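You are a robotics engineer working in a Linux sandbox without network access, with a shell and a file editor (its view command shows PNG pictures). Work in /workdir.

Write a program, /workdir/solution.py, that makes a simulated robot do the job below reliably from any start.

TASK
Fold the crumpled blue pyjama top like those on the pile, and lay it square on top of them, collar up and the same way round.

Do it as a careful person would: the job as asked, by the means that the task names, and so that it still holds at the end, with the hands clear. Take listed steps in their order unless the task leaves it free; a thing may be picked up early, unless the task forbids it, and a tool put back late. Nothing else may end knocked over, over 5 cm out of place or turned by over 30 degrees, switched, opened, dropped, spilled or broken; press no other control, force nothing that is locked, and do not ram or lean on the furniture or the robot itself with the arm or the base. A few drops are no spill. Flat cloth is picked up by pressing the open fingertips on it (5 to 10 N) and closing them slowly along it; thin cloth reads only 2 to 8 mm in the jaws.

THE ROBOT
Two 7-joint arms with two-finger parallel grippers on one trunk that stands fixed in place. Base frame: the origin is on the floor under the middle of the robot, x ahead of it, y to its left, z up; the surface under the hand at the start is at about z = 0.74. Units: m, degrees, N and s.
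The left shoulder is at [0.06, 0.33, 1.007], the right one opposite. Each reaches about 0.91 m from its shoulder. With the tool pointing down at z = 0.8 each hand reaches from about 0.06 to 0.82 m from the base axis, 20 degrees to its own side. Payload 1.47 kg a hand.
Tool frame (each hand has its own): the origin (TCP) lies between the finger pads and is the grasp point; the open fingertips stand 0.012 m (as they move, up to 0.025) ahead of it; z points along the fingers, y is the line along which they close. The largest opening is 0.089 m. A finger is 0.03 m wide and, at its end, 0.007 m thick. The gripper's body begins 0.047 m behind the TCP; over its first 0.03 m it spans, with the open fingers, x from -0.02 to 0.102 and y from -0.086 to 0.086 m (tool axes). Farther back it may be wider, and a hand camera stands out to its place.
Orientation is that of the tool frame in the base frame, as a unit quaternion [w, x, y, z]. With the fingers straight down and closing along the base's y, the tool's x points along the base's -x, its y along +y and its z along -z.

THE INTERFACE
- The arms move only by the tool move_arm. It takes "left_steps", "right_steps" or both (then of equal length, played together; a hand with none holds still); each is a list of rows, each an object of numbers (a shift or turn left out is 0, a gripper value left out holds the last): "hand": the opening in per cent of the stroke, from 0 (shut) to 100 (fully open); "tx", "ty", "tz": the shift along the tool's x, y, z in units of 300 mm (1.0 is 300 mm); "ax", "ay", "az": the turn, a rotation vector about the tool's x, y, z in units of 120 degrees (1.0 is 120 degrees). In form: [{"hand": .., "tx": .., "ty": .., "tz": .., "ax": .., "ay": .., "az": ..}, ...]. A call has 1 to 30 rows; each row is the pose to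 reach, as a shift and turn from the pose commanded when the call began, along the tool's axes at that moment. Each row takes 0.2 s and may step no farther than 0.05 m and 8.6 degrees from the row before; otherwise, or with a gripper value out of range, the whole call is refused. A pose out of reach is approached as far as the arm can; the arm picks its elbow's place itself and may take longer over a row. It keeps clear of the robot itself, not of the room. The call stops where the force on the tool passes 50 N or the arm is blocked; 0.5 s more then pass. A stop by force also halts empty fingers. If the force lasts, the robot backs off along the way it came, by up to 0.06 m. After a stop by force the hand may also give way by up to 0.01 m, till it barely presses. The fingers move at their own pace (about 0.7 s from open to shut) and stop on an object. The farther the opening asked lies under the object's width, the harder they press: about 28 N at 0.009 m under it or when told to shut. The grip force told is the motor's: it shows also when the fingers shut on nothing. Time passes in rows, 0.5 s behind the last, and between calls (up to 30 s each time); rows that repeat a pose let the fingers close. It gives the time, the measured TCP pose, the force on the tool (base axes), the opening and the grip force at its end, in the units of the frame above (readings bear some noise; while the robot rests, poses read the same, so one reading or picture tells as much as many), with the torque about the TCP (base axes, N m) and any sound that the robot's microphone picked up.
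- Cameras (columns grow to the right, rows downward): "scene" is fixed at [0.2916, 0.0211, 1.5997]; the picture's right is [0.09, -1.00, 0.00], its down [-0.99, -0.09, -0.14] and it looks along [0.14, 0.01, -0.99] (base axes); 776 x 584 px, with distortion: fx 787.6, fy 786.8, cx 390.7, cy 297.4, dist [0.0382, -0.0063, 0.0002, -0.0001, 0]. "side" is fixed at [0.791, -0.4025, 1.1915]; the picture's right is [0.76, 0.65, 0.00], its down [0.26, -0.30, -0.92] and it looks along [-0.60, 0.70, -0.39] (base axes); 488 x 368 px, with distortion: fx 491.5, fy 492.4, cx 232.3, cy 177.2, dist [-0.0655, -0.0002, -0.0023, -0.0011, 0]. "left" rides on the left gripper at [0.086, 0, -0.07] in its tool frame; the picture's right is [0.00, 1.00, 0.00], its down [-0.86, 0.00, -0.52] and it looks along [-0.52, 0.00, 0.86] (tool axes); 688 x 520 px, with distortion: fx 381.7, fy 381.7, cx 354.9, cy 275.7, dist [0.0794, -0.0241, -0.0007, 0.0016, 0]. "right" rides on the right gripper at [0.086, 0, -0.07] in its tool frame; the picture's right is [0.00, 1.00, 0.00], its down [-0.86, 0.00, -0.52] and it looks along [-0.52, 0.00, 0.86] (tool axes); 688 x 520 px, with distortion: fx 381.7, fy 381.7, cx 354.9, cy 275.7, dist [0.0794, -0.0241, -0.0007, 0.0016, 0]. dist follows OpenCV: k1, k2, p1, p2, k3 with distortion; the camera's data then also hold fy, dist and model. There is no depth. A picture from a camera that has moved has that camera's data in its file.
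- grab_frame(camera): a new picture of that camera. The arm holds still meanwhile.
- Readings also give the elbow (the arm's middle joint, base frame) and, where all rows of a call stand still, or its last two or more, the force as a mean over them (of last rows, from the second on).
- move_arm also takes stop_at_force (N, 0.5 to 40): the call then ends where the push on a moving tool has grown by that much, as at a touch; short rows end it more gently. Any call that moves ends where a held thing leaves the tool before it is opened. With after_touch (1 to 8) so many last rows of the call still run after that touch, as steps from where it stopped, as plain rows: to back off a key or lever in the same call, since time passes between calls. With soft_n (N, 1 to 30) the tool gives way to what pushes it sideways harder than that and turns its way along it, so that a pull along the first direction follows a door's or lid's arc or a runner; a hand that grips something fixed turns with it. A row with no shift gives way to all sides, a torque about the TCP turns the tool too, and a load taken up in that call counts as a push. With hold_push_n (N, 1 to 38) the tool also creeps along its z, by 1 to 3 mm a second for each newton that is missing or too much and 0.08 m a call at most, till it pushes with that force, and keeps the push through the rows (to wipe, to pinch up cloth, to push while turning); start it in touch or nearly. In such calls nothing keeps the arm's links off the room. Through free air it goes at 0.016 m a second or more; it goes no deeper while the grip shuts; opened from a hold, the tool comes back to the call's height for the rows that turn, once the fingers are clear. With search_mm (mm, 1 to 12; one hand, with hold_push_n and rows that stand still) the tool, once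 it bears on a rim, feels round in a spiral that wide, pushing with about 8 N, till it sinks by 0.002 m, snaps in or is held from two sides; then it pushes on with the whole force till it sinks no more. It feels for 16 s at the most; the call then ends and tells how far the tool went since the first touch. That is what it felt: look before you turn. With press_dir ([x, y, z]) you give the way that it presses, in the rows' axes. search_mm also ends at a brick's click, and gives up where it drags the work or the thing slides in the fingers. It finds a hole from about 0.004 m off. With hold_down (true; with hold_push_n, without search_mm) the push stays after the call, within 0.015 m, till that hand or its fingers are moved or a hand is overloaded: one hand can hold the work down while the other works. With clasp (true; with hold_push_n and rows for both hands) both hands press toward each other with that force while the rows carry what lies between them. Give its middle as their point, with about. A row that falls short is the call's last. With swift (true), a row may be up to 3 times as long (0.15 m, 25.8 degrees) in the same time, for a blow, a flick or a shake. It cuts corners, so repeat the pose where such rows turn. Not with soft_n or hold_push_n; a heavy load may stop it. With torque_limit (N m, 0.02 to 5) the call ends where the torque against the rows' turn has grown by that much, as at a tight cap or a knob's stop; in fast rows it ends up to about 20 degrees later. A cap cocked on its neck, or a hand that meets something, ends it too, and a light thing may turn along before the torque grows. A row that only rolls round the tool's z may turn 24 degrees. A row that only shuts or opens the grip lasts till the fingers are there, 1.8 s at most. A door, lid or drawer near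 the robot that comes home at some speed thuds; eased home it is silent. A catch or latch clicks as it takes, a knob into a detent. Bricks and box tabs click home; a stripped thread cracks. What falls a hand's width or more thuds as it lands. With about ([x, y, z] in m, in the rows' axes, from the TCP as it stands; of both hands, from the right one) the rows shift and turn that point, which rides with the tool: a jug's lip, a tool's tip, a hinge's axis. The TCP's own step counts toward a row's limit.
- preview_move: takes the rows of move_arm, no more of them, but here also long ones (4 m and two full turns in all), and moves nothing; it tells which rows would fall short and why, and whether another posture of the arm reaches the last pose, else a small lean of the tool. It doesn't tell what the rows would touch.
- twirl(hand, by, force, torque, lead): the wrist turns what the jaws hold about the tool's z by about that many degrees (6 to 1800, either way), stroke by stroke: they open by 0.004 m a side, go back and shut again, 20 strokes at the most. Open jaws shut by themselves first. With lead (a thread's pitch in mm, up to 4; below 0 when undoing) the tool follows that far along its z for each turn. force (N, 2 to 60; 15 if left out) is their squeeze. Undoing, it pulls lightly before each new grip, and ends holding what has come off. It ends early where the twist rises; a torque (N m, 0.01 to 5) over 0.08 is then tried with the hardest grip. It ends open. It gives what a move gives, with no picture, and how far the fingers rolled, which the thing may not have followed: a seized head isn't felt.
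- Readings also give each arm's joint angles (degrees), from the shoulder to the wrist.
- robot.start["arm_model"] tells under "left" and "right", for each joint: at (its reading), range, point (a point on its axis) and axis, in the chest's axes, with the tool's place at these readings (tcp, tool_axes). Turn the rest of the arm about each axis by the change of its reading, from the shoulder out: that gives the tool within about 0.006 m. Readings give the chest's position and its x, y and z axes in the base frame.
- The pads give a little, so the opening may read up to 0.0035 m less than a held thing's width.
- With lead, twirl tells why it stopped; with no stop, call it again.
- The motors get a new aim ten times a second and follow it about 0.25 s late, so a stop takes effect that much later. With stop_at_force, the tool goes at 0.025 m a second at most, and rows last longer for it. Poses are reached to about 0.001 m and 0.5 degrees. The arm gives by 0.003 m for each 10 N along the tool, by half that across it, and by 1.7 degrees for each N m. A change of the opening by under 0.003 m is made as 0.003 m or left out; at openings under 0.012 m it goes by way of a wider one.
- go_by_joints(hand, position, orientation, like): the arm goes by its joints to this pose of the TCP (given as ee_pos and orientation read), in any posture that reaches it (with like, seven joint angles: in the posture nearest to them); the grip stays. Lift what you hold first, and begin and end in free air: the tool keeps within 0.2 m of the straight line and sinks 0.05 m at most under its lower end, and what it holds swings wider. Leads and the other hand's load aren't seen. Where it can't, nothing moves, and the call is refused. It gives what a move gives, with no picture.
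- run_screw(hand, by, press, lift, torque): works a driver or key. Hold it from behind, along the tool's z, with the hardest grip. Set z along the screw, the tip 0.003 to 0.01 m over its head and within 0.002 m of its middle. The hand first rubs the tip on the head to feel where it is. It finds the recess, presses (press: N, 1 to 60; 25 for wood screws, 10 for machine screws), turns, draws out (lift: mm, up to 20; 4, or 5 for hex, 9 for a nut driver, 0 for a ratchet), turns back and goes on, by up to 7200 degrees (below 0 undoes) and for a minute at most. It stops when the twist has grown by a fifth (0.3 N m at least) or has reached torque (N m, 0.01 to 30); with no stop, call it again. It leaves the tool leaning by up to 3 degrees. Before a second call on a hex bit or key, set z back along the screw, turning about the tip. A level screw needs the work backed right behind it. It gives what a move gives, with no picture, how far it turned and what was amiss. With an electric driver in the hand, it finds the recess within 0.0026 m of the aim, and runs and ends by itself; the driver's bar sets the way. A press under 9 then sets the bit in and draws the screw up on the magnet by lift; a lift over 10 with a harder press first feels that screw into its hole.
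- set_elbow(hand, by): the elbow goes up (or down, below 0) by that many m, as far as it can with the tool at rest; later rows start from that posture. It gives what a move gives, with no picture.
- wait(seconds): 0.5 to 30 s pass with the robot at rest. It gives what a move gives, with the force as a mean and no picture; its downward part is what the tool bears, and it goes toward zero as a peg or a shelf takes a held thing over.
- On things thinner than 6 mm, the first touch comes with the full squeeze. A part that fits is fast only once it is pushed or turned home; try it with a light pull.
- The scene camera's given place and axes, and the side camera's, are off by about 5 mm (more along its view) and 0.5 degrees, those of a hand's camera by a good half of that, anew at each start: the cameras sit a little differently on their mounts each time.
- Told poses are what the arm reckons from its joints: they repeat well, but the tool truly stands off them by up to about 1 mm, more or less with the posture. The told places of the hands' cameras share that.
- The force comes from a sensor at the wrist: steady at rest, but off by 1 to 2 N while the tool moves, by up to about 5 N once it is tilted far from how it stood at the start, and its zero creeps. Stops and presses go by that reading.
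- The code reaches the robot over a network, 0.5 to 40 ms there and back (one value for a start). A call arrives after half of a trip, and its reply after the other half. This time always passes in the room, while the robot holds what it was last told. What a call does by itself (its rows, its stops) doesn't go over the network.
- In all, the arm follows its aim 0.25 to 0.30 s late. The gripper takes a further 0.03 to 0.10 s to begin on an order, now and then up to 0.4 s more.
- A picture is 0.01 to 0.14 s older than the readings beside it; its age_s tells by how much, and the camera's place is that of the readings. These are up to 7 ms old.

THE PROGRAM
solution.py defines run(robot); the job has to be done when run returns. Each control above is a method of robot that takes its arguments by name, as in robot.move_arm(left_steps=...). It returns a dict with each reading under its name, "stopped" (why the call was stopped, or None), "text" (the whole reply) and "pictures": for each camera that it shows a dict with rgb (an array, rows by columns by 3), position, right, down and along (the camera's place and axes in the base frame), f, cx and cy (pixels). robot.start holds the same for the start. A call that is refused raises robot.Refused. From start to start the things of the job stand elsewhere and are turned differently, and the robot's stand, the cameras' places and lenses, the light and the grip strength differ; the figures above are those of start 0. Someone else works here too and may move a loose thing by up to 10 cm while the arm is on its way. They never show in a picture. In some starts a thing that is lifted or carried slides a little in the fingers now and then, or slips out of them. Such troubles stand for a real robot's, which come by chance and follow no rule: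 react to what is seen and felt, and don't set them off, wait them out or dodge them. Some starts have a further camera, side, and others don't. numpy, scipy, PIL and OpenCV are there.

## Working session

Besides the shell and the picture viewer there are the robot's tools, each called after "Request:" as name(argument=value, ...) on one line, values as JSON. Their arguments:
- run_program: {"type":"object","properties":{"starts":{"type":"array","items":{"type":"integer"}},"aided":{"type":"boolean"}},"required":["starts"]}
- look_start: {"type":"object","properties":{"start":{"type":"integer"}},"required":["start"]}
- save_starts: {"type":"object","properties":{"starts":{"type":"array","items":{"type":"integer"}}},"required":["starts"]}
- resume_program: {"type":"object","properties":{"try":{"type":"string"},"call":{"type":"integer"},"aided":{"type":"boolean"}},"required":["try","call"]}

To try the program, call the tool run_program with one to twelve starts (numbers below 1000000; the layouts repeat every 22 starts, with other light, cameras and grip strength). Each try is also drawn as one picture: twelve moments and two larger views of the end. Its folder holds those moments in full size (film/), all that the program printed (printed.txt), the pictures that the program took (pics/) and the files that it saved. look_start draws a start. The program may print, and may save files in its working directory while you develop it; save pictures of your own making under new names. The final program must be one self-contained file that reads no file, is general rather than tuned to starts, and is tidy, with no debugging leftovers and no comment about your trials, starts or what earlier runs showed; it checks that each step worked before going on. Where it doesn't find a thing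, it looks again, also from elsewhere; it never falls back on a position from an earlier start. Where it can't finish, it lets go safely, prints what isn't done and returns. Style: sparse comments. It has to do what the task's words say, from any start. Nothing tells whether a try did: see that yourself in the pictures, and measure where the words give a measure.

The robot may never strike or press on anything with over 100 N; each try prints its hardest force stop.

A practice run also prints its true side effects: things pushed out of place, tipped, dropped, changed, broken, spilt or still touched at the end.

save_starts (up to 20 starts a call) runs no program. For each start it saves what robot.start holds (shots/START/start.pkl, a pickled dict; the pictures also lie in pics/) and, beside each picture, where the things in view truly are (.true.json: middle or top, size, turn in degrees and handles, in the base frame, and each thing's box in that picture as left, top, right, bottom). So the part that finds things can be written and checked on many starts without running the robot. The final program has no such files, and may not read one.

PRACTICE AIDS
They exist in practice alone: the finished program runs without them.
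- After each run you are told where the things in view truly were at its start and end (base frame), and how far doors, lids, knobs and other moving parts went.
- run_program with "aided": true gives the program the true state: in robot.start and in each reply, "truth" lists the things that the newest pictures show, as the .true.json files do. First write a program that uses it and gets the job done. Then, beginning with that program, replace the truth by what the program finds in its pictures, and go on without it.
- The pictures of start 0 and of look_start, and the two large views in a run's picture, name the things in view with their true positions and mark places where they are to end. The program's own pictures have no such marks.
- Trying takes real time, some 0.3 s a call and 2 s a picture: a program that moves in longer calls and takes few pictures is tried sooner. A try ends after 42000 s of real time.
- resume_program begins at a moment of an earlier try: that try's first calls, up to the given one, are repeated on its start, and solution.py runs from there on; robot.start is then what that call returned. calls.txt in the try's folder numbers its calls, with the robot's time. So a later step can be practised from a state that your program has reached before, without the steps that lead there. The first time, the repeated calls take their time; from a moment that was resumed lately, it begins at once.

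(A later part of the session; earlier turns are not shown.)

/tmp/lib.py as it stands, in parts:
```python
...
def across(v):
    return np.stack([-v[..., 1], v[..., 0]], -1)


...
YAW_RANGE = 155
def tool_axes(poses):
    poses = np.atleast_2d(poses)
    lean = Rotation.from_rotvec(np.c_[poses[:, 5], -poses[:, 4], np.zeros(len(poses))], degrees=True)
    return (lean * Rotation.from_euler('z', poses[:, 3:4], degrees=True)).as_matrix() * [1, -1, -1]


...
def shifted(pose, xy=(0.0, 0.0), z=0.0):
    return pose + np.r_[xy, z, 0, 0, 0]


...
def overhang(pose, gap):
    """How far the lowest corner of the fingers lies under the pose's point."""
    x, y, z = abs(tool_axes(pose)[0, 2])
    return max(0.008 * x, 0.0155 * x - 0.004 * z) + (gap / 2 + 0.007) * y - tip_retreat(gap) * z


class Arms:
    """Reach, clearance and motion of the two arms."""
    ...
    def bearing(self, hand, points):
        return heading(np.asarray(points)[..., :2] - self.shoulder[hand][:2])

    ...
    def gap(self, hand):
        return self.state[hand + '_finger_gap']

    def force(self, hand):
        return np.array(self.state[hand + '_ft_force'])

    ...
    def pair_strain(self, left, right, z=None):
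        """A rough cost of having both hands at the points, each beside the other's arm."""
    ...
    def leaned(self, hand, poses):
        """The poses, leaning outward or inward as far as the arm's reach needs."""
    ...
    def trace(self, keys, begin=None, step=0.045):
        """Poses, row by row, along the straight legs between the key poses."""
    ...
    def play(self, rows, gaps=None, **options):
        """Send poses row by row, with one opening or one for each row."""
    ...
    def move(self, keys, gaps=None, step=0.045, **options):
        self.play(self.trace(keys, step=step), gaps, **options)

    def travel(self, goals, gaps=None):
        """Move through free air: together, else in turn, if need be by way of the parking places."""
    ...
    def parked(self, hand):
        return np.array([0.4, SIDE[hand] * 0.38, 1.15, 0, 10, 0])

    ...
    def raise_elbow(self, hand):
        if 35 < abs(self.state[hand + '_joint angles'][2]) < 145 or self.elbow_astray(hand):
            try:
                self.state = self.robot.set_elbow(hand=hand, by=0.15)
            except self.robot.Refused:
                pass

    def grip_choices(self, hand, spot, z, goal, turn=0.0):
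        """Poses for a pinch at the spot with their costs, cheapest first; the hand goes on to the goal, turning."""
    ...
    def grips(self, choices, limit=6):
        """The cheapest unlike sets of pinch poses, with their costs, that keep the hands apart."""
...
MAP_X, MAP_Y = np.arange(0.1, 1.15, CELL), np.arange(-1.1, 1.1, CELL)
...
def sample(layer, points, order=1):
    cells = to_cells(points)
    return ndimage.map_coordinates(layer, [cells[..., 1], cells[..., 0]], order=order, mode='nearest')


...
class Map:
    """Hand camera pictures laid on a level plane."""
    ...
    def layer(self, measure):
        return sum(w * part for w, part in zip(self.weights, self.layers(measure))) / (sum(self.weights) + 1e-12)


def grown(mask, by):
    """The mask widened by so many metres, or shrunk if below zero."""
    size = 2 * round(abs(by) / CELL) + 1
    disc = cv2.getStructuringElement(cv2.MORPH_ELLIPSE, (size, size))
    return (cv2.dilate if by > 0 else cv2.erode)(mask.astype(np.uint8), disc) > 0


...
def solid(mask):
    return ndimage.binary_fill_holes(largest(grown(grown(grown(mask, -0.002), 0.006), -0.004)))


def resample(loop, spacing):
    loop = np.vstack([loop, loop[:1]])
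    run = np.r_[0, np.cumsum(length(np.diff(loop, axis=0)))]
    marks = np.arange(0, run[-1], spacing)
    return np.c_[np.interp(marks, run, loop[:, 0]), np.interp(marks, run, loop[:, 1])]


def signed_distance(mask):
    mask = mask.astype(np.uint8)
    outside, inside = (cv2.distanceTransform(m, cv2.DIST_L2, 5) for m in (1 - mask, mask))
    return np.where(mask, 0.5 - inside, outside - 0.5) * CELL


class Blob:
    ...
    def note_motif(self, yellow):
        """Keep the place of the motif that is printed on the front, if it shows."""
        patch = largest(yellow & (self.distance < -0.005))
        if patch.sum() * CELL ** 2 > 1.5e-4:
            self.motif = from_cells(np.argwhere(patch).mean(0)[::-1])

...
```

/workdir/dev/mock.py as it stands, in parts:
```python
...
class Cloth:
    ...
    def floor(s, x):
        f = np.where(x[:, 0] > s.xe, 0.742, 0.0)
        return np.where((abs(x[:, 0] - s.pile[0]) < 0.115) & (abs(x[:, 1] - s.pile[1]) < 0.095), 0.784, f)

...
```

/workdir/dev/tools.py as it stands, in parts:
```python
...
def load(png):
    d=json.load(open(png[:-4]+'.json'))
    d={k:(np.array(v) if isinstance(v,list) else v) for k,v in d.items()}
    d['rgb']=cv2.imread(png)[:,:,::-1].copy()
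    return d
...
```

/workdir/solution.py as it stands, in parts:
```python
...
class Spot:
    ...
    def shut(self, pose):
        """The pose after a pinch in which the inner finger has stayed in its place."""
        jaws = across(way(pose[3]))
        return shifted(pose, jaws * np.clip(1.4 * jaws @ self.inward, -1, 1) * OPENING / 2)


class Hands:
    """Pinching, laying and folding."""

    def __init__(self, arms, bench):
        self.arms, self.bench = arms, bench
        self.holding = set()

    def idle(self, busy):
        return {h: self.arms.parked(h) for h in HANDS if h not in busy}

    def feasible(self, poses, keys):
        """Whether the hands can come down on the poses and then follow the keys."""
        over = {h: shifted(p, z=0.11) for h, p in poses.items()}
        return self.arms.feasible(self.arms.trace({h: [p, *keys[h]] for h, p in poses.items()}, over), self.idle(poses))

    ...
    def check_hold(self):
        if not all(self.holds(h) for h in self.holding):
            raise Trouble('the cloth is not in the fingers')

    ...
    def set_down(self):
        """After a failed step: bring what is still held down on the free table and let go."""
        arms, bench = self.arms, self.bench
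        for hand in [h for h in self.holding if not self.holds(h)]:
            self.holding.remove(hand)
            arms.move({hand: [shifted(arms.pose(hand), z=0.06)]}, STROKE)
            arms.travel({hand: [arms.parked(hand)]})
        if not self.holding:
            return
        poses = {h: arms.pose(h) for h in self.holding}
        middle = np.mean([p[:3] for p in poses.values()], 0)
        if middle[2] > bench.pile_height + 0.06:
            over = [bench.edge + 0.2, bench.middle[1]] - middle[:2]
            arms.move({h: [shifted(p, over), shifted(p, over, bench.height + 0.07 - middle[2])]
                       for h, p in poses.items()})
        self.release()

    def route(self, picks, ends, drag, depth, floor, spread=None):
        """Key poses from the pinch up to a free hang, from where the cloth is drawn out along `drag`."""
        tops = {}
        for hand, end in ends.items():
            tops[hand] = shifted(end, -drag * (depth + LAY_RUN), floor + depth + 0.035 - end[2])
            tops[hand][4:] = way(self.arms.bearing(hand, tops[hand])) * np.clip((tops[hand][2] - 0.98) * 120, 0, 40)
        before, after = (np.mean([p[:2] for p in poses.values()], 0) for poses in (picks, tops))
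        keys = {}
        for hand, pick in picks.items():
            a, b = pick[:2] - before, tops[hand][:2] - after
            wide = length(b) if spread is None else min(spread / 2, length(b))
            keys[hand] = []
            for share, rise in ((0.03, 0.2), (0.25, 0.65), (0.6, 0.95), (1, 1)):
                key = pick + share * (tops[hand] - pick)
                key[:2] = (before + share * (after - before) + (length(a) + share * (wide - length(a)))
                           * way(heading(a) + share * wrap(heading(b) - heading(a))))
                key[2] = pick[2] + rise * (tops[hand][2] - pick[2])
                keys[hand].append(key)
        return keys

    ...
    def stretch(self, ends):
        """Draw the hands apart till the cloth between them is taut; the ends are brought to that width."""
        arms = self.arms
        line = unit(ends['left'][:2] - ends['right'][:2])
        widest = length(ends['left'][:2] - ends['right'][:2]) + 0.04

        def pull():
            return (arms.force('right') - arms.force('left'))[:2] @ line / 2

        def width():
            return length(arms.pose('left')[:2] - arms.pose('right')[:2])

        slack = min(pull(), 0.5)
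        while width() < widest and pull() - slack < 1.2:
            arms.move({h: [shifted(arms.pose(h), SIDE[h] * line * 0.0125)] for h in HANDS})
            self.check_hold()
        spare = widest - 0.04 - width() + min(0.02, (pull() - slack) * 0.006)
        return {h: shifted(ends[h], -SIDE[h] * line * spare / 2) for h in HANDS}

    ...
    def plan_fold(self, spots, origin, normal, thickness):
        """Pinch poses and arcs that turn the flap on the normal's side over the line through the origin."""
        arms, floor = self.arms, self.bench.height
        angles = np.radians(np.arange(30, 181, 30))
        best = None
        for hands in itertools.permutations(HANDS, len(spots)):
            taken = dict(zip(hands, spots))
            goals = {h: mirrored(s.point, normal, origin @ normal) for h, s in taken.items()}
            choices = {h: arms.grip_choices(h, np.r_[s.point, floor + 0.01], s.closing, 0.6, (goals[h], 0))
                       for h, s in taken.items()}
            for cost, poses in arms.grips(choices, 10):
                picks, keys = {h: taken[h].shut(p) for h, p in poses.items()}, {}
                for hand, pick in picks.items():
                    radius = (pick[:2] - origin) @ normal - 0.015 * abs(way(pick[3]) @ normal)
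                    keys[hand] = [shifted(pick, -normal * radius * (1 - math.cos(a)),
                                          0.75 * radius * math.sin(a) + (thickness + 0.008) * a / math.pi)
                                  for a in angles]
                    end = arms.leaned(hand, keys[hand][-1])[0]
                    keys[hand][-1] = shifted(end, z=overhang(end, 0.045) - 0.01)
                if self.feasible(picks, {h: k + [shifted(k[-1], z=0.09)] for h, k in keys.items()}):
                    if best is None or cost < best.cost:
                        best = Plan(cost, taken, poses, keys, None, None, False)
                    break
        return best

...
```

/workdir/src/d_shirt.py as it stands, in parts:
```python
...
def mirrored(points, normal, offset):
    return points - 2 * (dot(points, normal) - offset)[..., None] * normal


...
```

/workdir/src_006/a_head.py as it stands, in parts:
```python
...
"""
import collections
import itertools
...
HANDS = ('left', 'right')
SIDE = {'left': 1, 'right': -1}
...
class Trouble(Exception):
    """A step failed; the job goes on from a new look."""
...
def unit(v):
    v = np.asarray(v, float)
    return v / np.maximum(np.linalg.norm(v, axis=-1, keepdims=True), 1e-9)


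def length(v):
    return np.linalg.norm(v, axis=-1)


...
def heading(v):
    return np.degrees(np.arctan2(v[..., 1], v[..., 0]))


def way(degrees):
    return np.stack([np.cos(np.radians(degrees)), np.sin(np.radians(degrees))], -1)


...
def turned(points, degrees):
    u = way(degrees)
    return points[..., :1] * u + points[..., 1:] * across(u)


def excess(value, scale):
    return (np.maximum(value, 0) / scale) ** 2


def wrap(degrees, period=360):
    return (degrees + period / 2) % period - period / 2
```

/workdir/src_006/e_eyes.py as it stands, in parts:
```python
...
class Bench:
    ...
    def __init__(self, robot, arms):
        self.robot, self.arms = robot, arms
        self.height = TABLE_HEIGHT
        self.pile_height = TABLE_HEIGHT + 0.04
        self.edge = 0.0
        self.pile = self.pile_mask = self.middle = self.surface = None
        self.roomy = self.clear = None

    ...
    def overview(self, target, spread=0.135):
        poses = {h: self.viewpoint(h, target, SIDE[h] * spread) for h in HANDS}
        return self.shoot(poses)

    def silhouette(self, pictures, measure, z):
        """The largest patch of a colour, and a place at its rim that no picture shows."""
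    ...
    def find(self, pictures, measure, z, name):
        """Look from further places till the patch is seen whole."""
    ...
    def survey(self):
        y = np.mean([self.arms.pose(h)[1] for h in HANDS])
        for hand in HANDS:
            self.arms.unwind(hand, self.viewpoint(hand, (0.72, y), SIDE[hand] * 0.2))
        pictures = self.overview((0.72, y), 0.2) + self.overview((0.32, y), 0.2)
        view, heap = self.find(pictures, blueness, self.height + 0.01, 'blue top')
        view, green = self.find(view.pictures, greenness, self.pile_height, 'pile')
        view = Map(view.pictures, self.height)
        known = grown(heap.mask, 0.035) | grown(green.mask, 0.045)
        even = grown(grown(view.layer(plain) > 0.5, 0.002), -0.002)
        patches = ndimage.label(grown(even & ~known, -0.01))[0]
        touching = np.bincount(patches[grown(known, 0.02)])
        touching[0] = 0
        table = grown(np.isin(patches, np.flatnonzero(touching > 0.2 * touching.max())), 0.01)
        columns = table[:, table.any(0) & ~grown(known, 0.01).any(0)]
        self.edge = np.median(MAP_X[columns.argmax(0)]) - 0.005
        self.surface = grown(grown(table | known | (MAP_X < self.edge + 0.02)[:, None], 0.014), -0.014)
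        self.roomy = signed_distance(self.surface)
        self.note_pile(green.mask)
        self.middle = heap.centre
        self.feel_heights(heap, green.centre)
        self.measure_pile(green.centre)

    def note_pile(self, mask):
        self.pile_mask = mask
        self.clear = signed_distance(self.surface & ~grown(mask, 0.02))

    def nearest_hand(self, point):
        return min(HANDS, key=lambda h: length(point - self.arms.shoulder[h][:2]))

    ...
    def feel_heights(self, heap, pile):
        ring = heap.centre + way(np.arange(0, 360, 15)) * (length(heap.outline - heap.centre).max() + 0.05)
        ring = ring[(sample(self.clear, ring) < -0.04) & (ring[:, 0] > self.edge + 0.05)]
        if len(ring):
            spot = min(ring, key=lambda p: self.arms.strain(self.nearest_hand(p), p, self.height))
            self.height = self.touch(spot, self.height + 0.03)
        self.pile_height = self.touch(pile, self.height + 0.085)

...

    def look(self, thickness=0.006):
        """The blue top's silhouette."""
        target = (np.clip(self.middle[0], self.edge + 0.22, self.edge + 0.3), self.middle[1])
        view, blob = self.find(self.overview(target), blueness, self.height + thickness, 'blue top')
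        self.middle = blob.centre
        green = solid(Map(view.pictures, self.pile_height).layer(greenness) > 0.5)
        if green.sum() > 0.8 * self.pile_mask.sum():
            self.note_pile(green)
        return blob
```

View /workdir/view/a.png

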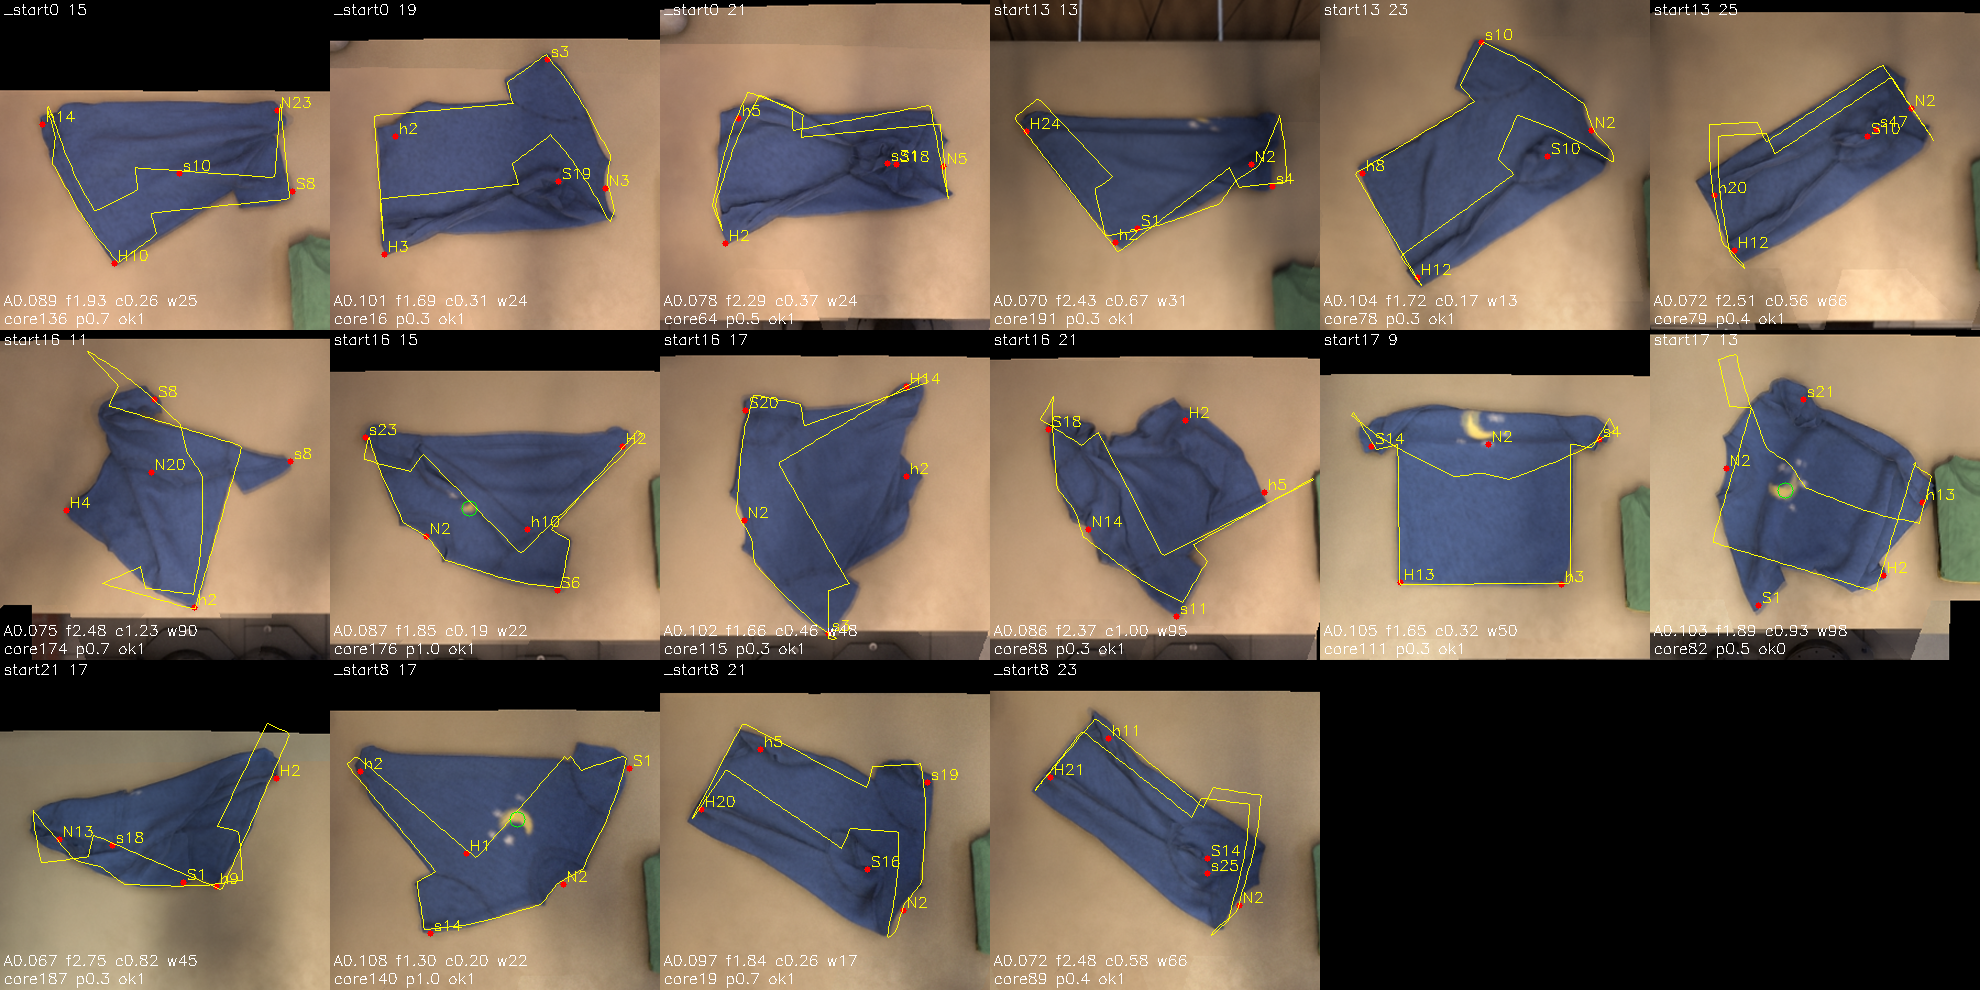

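```bash
cd /workdir; python - <<'E'
p='src/e_eyes.py'; s=open(p).read()
def rep(a,b):
    global s
    assert a in s, a
    s=s.replace(a,b)
rep("        self.edge = 0.0\n","        self.edge = 0.0\n        self.sides = (-1.0, 1.0)\n")
rep("        self.roomy = signed_distance(self.surface)\n","        self.roomy = signed_distance(self.surface)\n        self.sides = MAP_Y[table.any(0)][[0, -1]]\n")
rep('''    def nearest_hand(''','''    def floor(self, point):
        return self.pile_height if sample(self.pile_mask, point[None], 0)[0] else self.height

    def nearest_hand(''')
rep("self.arms.strain(self.nearest_hand(p), p, self.height))","self.arms.strain(self.nearest_hand(p), p))")
a=s.index('    def look(')
s=s[:a]+'''    def blue(self, pictures, z):
        view, blob = self.find(pictures, blueness, z, 'blue top')
        blob.note_motif(view.layer(yellowness) > 0.5)
        return view, blob

    def look(self, thickness=0.006):
        """The blue top's silhouette."""
        target = (np.clip(self.middle[0], self.edge + 0.22, self.edge + 0.3), self.middle[1])
        view, blob = self.blue(self.overview(target), self.height + thickness)
        self.middle = blob.centre
        green = solid(Map(view.pictures, self.pile_height).layer(greenness) > 0.5)
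        if green.sum() > 0.8 * self.pile_mask.sum():
            self.note_pile(green)
        return blob
'''
open(p,'w').write(s)
E
cat > src/f_hands.py <<'E'

# ---------------------------------------------------------------- handling cloth

OPENING, LET_GO = 0.034, 0.024
PRESS = 7.5
LAY_RUN = 0.07
FOLD_ROLL, LAY_ROLL = 40, 30
WITHDRAWAL = [(0, 0), (0, 0), (0.018, 0.009), (0.04, 0.026), (0.055, 0.06), (0.06, 0.1)]

Plan = collections.namedtuple('Plan', 'cost spots poses keys ends onward centre')
Hang = collections.namedtuple('Hang', 'spots own shape upward')


@dataclasses.dataclass
class Spot:
    """A place to pinch, with the way into the cloth and the line along which the jaws should close."""
    point: np.ndarray
    inward: np.ndarray
    closing: np.ndarray
    care: float = 0.3
    thickness: float = 0.005
    opening: float = OPENING
    roll: float = 0.0
    slack: float = 0.0

    def shut(self, pose):
        """The pose after a pinch in which the inner finger has stayed in its place."""
        jaws = tool_axes(pose)[0, :2, 1]
        return shifted(pose, jaws * np.clip(1.4 * jaws @ self.inward, -1, 1) * self.opening / 2)


class Hands:
    """Pinching, laying and folding."""

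    def __init__(self, arms, bench):
        self.arms, self.bench = arms, bench
        self.holding = set()

    def feasible(self, poses, keys):
        """Whether the hands can come down on the poses and then follow the keys."""
        over = {h: shifted(p, z=0.11) for h, p in poses.items()}
        idle = {h: self.arms.parked(h) for h in HANDS if h not in poses}
        return self.arms.feasible(self.arms.trace({h: [p, *keys[h]] for h, p in poses.items()}, over), idle)

    def choices(self, spots, goals, turn=0.0):
        return {h: self.arms.grip_choices(h, s, self.bench.floor(s.point) + 0.01, goals[h], turn)
                for h, s in spots.items()}

    def holds(self, hand):
        return self.arms.gap(hand) > 0.001

    def check_hold(self):
        if not all(self.holds(h) for h in self.holding):
            raise Trouble('the cloth is not in the fingers')

    def press_on(self, spots, poses):
        """Set the open fingertips on the spots, with a light push."""
        arms, resting = self.arms, {}
        for hand, pose in poses.items():
            spot = spots[hand]
            cloth = max(0.003, spot.thickness - spot.opening * abs(tool_axes(pose)[0, 2, 1]))
            resting[hand] = shifted(pose, z=self.bench.floor(spot.point) + cloth + overhang(pose, spot.opening) - pose[2])
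        for hand in set(HANDS) - set(poses):
            arms.travel({hand: [arms.parked(hand)]})
        arms.travel({h: [shifted(p, z=0.11)] for h, p in resting.items()}, spot.opening)
        for hand in poses:
            arms.raise_elbow(hand)
        arms.move({h: [shifted(p, z=0.06)] for h, p in resting.items()})
        zero = {h: arms.force(h)[2] for h in poses}
        arms.move({h: [shifted(p, z=0.008), p] for h, p in resting.items()})
        for _ in range(9):
            push = {h: arms.force(h)[2] - zero[h] for h in poses}
            if all(5 <= p <= 10 for p in push.values()):
                break
            arms.play({h: [shifted(arms.pose(h), z=-0.004 if p < 0.8 else (p - PRESS) * 0.0004)]
                       for h, p in push.items()})

    def pinch(self, spots, poses):
        self.press_on(spots, poses)
        share, rows = np.array([0.25, 0.5, 0.75, 1, 1]), {}
        for hand, spot in spots.items():
            pose, gaps = self.arms.pose(hand), spot.opening * (1 - share)
            rows[hand] = pose + share[:, None] * (spot.shut(pose) - pose)
            rows[hand][:, 2] += [overhang(pose, max(gap, spot.thickness)) - overhang(pose, spot.opening) for gap in gaps]
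        self.holding = set(poses)
        self.arms.play(rows, gaps)
        self.check_hold()

    def release(self, onward=np.zeros(2)):
        """Open a little and draw the fingers off the cloth, onward where the arms can."""
        arms = self.arms
        poses, self.holding = {h: arms.pose(h) for h in self.holding}, set()
        for share in (1, 0.5, 0):
            rows = {h: arms.leaned(h, [shifted(p, onward * share * far, z) for far, z in WITHDRAWAL])
                    for h, p in poses.items()}
            if arms.feasible(rows):
                break
        arms.play(rows, LET_GO + max(arms.gap(h) for h in poses) - 0.005)

    def set_down(self):
        """After a failed step: bring what is still held down on the free table and let go."""
        arms, bench = self.arms, self.bench
        try:
            for hand in [h for h in self.holding if not self.holds(h)]:
                self.holding.remove(hand)
                arms.move({hand: [shifted(arms.pose(hand), z=0.06)]}, 0.05)
                if self.holding and arms.pose(hand)[2] > bench.pile_height + 0.12:
                    arms.travel({hand: [arms.parked(hand)]})
            poses = {h: arms.pose(h) for h in self.holding}
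            if poses and min(p[2] for p in poses.values()) > bench.pile_height + 0.06:
                middle = np.mean([p[:3] for p in poses.values()], 0)
                over = bench.workplace - middle[:2]
                arms.move({h: [shifted(p, over), shifted(p, over, bench.height + 0.08 - middle[2])]
                           for h, p in poses.items()})
                bench.middle = bench.workplace
        except Trouble:
            pass
        if self.holding:
            with contextlib.suppress(Trouble):
                self.release()

    def let_go_pose(self, hand, point, yaw, lean, z):
        limits = self.arms.bearing(hand, point) + np.array([-1, 1]) * (YAW_RANGE - 10)
        pose = self.arms.leaned(hand, np.r_[point, z, np.clip(yaw, *limits), lean])[0]
        return shifted(pose, z=overhang(pose, LET_GO))

    def route(self, picks, ends, drag, depths, floor):
        """Key poses from the pinch up to a free hang, from where the cloth is drawn out along `drag`."""
        tops = {}
        for hand, end in ends.items():
            tops[hand] = shifted(end, -drag * (depths[hand] + LAY_RUN), floor + depths[hand] + 0.035 - end[2])
            tops[hand][4:] = way(self.arms.bearing(hand, tops[hand])) * np.clip((tops[hand][2] - 1.05) * 150, 0, 35)
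        before, after = (np.mean([p[:2] for p in poses.values()], 0) for poses in (picks, tops))
        stages = ((0.03, 0.2), (0.25, 0.65), (0.6, 0.95), (1, 1))
        if max(depths.values()) < 0.25:
            stages = ((0, 0.3), (0.03, 1), (0.5, 1), (1, 1))
        keys = {}
        for hand, pick in picks.items():
            a, b = pick[:2] - before, tops[hand][:2] - after
            keys[hand] = []
            for share, rise in stages:
                key = pick + share * (tops[hand] - pick)
                key[4:] = pick[4:] + rise * (tops[hand][4:] - pick[4:])
                key[:2] = before + share * (after - before) + (
                    max(length(a) - 0.006 * rise, 0) * way(heading(a) + share * wrap(heading(b) - heading(a))))
                key[2] = pick[2] + rise * (tops[hand][2] - pick[2])
                keys[hand].append(key)
        return keys

    def plan_move(self, spots, places, turn, drag, depths, floor):
        """Pinch poses and paths that lay the spots at the places, or None."""
        for cost, poses in self.arms.grips(self.choices(spots, places, turn)):
            picks = {h: spots[h].shut(p) for h, p in poses.items()}
            for roll in (LAY_ROLL, 0):
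                ends = {h: self.let_go_pose(h, places[h], p[3] + turn, -drag * roll, floor + 0.007 + spots[h].thickness)
                        for h, p in picks.items()}
                keys = self.route(picks, ends, drag, depths, floor)
                if self.feasible(picks, {h: keys[h] + [ends[h], shifted(ends[h], z=0.09)] for h in keys}):
                    return Plan(cost, spots, poses, keys, ends, drag, None)
        return None

    def plan_lay(self, hang, later, mirrors=(1,)):
        """The best way to hang the cloth from its spots and draw it out on the table.

        The hang gives the spots, the outline and the way up in the cloth's own axes; `later` rates a placement.
        """
        arms, bench, spots = self.arms, self.bench, hang.spots
        own, middle = np.array(hang.own), hang.shape.mean(0)
        depths = own @ hang.upward - (hang.shape @ hang.upward).min()
        x, y, turn, mirror = (g.ravel() for g in np.meshgrid(
            np.arange(bench.edge + 0.1, 0.8, 0.015), np.arange(-0.4, 0.45, 0.025), np.arange(0, 360, 10), mirrors))
        keep = sample(bench.clear, np.c_[x, y]) < -0.08
        centre, turn, mirror = np.c_[x, y][keep], turn[keep], mirror[keep]

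        def place(points):
            points = (np.atleast_2d(points) - middle)[:, None] * np.c_[mirror, np.ones(len(mirror))]
            return centre + turned(points, turn)

        rim, ends = place(np.vstack([hang.shape, resample(hang.shape, 0.07)])), place(own)
        drag = place(middle + hang.upward)[0] - centre
        tops, high = ends - drag * (depths[:, None, None] + LAY_RUN), bench.height + depths.max()
        trail = np.vstack([rim - drag * LAY_RUN, rim])
        cost = (later(place, mirror < 0) + excess(sample(bench.clear, trail) + 0.015, 0.015).max(0)
                + excess(sample(bench.roomy, ends) + 0.1, 0.02).max(0)
                + excess(np.maximum(bench.sides[0] - tops[..., 1], tops[..., 1] - bench.sides[1]) + 0.3, 0.06).max(0)
                + excess(bench.edge + 0.02 - rim[..., 0], 0.04).max(0)
                + (trail[..., 0].min(0) < bench.edge) * (drag[:, 1] / 0.6) ** 2
                + 50 * ((ends[..., 0] < bench.edge + 0.02) | (sample(bench.clear, ends) > -0.015)).any(0))
        options = []
        for hands in itertools.permutations(HANDS, len(own)):
            if len(own) == 1:
                twist = np.zeros(len(cost))
                strain = (arms.strain(hands[0], ends[0], bench.height) + arms.strain(hands[0], spots[0].point)
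                          + 0.5 * arms.strain(hands[0], tops[0], high) + excess(bench.edge + 0.12 - tops[0][:, 0], 0.03))
            else:
                a, b = (hands.index(h) for h in HANDS)
                twist = wrap(heading(ends[a] - ends[b]) - heading(spots[a].point - spots[b].point))
                strain = (arms.pair_strain(spots[a].point, spots[b].point) + (twist / 110) ** 4
                          + 0.5 * arms.pair_strain(ends[a], ends[b], bench.height)
                          + 0.3 * arms.pair_strain(tops[a], tops[b], high))
            options += [((cost + strain)[k], hands, k, twist[k]) for k in np.argsort(cost + strain)[:600]]
        tried = []
        for total, hands, k, twist in sorted(options):
            if total > 60 or len(tried) == 15:
                break
            if any(hands == h and length(ends[:, k] - ends[:, j]).max() < 0.04 for h, j in tried):
                continue
            tried.append((hands, k))
            plan = self.plan_move(dict(zip(hands, spots)), dict(zip(hands, ends[:, k])), twist, drag[k],
                                  dict(zip(hands, depths)), bench.height)
            if plan:
                return plan._replace(cost=total + 0.5 * plan.cost, centre=centre[k])
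        return None

    def stretch(self, ends):
        """Draw the hands apart till the cloth between them is taut; the ends are brought to that width."""
        arms = self.arms

        def span(poses):
            return poses['left'][:3] - poses['right'][:3]

        def widened(poses, width):
            change = unit(span(poses)) * (width - length(span(poses))) / 2
            return {h: shifted(p, SIDE[h] * change[:2], SIDE[h] * change[2]) for h, p in poses.items()}

        slack = None
        while True:
            now = {h: arms.pose(h) for h in HANDS}
            width = length(span(now))
            pull = (arms.force('right') - arms.force('left')) @ unit(span(now)) / 2
            slack = min(pull, 0.2) if slack is None else slack
            wider, last = widened(now, width + 0.028), widened(ends, width + 0.028)
            if (pull > slack + 0.55 or width > 0.47 or not arms.feasible(arms.trace({h: [wider[h], last[h]] for h in HANDS}))
                    or any(p[0] < self.bench.edge or sample(self.bench.clear, p[None, :2])[0] > 0 for p in last.values())):
                return widened(ends, width - np.clip((pull - slack - 0.7) * 0.012, 0, 0.022))
            arms.move({h: [p] for h, p in wider.items()})
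            self.check_hold()

    def lay(self, plan):
        arms = self.arms
        self.pinch(plan.spots, plan.poses)
        arms.move(plan.keys)
        self.check_hold()
        ends = self.stretch(plan.ends) if len(plan.ends) == 2 else plan.ends
        arms.move({h: [end] for h, end in ends.items()})
        self.check_hold()
        self.bench.middle = plan.centre
        self.release(plan.onward)

    def arc(self, hand, spot, pick, origin, normal, height, roll):
        radius = max((pick[:2] - origin) @ normal - 0.015 * abs(way(pick[3]) @ normal) + spot.slack / 2, 0.04)
        lean = pick[4:] + normal * (roll - pick[4:] @ normal) * (roll > 0)
        end = self.let_go_pose(hand, pick[:2] - 2 * radius * normal, pick[3], lean, self.bench.height + height)
        keys = []
        for angle in np.radians(np.arange(30, 181, 30)):
            key = pick + (end - pick) * angle / math.pi
            key[:2] = pick[:2] - normal * radius * (1 - math.cos(angle))
            keys.append(shifted(key, z=min(0.75 * radius + 0.01, radius) * math.sin(angle)))
        return keys

    def plan_fold(self, spots, origin, normal, height):
        """Pinch poses and arcs that turn the flap on the normal's side over the line through the origin."""
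        plans = []
        for hands in itertools.permutations(HANDS, len(spots)):
            taken = dict(zip(hands, spots))
            goals = {h: mirrored(s.point, normal, origin @ normal) for h, s in taken.items()}
            for (cost, poses), roll in itertools.product(self.arms.grips(self.choices(taken, goals), 10), (FOLD_ROLL, 0)):
                picks = {h: taken[h].shut(p) for h, p in poses.items()}
                keys = {h: self.arc(h, taken[h], p, origin, normal, height, roll) for h, p in picks.items()}
                if self.feasible(picks, {h: k + [shifted(k[-1], z=0.09)] for h, k in keys.items()}):
                    cost += sum(self.arms.strain(h, goal, self.bench.height) for h, goal in goals.items()).clip(0, 5) / 2
                    plans.append(Plan(cost, taken, poses, keys, None, -normal, None))
                    break
        return min(plans, key=lambda plan: plan.cost, default=None)

    def fold(self, plan):
        self.pinch(plan.spots, plan.poses)
        self.arms.move(plan.keys, step=0.035)
        self.check_hold()
        self.release(plan.onward)
E
sed -i 's/^import collections$/import collections\nimport contextlib\nimport dataclasses/' src/a_head.py
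python - <<'E'
p='/workdir/src/e_eyes.py'; s=open(p).read()
s=s.replace("self.pile = self.pile_mask = self.middle = self.surface = None","self.pile = self.pile_mask = self.middle = self.workplace = self.surface = None")
s=s.replace("""        self.clear = signed_distance(self.surface & ~grown(mask, 0.02))
""","""        self.clear = signed_distance(self.surface & ~grown(mask, 0.02))
        line = np.c_[np.full(len(MAP_Y), max(self.edge + 0.2, 0.5)), MAP_Y]
        self.workplace = line[np.argmin(excess(sample(self.clear, line) + 0.22, 0.05) + (MAP_Y / 0.3) ** 2)]
""")
open(p,'w').write(s)
E
```

```text
(no output)
```

```bash
cd /workdir; cp src/g_job.py /tmp/g_old.py; cat src/[a-f]_*.py > /tmp/lib.py; cat > dev/t_half.py <<'E'
import os; os.environ['OMP_NUM_THREADS']='1';os.environ['OPENBLAS_NUM_THREADS']='1'
import sys,pickle,time; sys.path[:0]=['/tmp','/workdir/dev']
from lib import *
class R: start=pickle.load(open('/workdir/shots/0/start.pkl','rb'))
arms=Arms(R)
class B:
    height=0.74
    def floor(s,p): return 0.74
H=Hands(arms,B())
print('collar heading', ' '.join(f'{a:5d}' for a in range(-180,180,20)))
for c in eval(sys.argv[1]):
    c=np.array(c); rows=[[],[],[]]
    for a in range(-180,180,20):
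        u=way(a); v=across(u)
        spots=[Spot(c-0.195*u+s*0.064*v,u,u,care=0.5,thickness=0.008) for s in (1,-1)]
        p=H.plan_fold(spots,c,-u,0.024); rows[0].append(p.cost if p else 99)
        cs=[]
        for s in (1,-1):
            n=s*v
            spots=[Spot(c-0.188*u+0.142*n,-n,-n,care=0.6),Spot(c+0.11*u+0.22*n,-n,-n,care=0.6)]
            p=H.plan_fold(spots,c+0.088*n,n,0.012); cs.append(p.cost if p else 99)
        rows[1].append(min(cs)); rows[2].append(max(cs))
    for name,r in zip(('half','sideA','sideB'),rows): print(f'{c[0]:.2f} {c[1]:.2f} {name:5s}',' '.join('    -' if x>98 else f'{x:5.1f}' for x in r),flush=True)
E
(python dev/t_half.py "[(0.45,0.05),(0.52,0.05),(0.58,0.05),(0.52,0.2)]" > /tmp/h1.txt &  time python dev/t_half.py "[(0.64,0.05),(0.58,0.2),(0.58,0.3),(0.64,0.25)]" > /tmp/h2.txt; wait); cat /tmp/h1.txt /tmp/h2.txt
```

```text
collar heading  -180  -160  -140  -120  -100   -80   -60   -40   -20     0    20    40    60    80   100   120   140   160
0.45 0.05 half    2.5   2.5   2.8   3.1   2.3   1.7   1.3   1.5   2.0   2.4   2.3   1.8   1.8   1.7   1.9   1.6   1.7   2.4
0.45 0.05 sideA   1.1   0.2   0.2   0.4   0.6   0.5   0.8   0.7   0.3   0.3   0.3   0.3   0.5   0.5   0.5   0.5   0.3   0.2
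0.45 0.05 sideB   1.1   0.2   0.3   0.5   0.7   0.7   1.5   1.8   1.0   0.4   0.3   0.4   0.6   0.7   0.7   0.6   0.5   0.6
0.52 0.05 half    2.2   2.9   3.8   6.9   9.5   9.4   1.7   1.6   1.8   2.2   2.4   2.3   1.9   2.3   5.2   3.5   2.9   2.6
0.52 0.05 sideA     -   0.5   0.2   0.4   0.7   0.6   0.6   0.3   0.2   0.7   0.2   0.2   0.5   0.6   0.6   0.5   0.3   0.2
0.52 0.05 sideB     -   0.9   0.6   0.5   0.8   1.6   4.5   5.6   5.7   0.8   1.1   1.5   1.7   0.9   0.8   1.1   1.5   3.2
0.58 0.05 half    3.0   5.3   9.3   9.6  11.6  11.7   2.0   1.9   2.1   2.5   2.7   2.6   2.4   2.8   7.8   5.9   5.0   3.6
0.58 0.05 sideA   3.3   3.3   0.2   0.4   0.7   0.7   0.6   0.3   0.3   0.9   0.2   0.2   0.5   0.7   0.7   0.5   0.3   0.2
0.58 0.05 sideB     -     -   1.5   1.3   1.1   4.6  13.9     -     -     -   3.2   4.3   4.4   2.5   1.1   2.4   5.9     -
0.52 0.20 half    3.6  12.2     -     -   8.9   2.3   1.2   1.3   1.6   2.4   3.3   5.1   4.6   2.7   1.9   1.5   1.5   1.7
0.52 0.20 sideA   2.5   0.9   0.1   0.2   0.4   0.7   0.7   0.9   1.0   0.8   0.2   0.1   0.2   0.5   0.7   0.7   0.4   0.4
0.52 0.20 sideB     -     -   0.2   0.3   0.9   4.8     -     -     -   1.1   0.2   0.2   0.4   0.7   0.9   3.5     -     -
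collar heading  -180  -160  -140  -120  -100   -80   -60   -40   -20     0    20    40    60    80   100   120   140   160
0.64 0.05 half   11.3     -     -     -     -   2.6   2.6   2.5   3.0   3.4   4.3   4.2   4.7   4.4     -   9.5   9.5  12.8
0.64 0.05 sideA   8.0   2.0   0.2   0.4   0.7   0.7   0.7   0.6   0.6  10.7   0.3   0.3   0.5   0.7   0.7   0.5   0.3   2.0
0.64 0.05 sideB  10.3     -   9.9   3.5   3.8     -     -     -     -     -     -     -     -   8.4   3.7   8.4     -     -
0.58 0.20 half   11.3     -     -     -     -   4.0   1.9   1.4   2.0   3.0   5.1     -     -   4.4   2.8   3.4   3.2   2.5
0.58 0.20 sideA   7.0     -   0.1   0.2   0.5   0.8   0.9   1.0   1.1   1.6   0.2   0.1   0.3   0.6   0.7   0.7   0.5     -
0.58 0.20 sideB     -     -   0.5   0.6   2.6     -     -     -     -     -   0.5   1.0   1.6   1.5   2.0  12.4     -     -
0.58 0.30 half      -     -     -     -     -     -   5.7   1.5   2.5     -     -     -     -     -     -   3.7   3.3   6.5
0.58 0.30 sideA     -   1.1   0.4   0.2   0.4   1.0   1.6   3.1     -   1.9   0.3   0.1   0.2   0.4   0.8   0.8   1.9     -
0.58 0.30 sideB     -     -   0.6   0.9     -     -     -     -     -   5.8   1.8   0.5   0.8   1.5   6.6     -     -     -
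0.64 0.25 half      -     -     -     -     -     -   5.7   2.1   3.9     -     -     -     -     -   8.5   6.4   5.2     -
0.64 0.25 sideA     -   2.7   0.4   0.2   0.6   1.3   1.8   3.0     -   2.0   0.9   0.1   0.2   0.5   0.8   0.9   2.3   5.7
0.64 0.25 sideB     -   6.5   2.3   2.4     -     -     -     -     -     -   1.2   2.5   4.3   5.0  14.5     -     -     -
real	0m24.681s
user	0m23.540s
sys	0m0.834s
```

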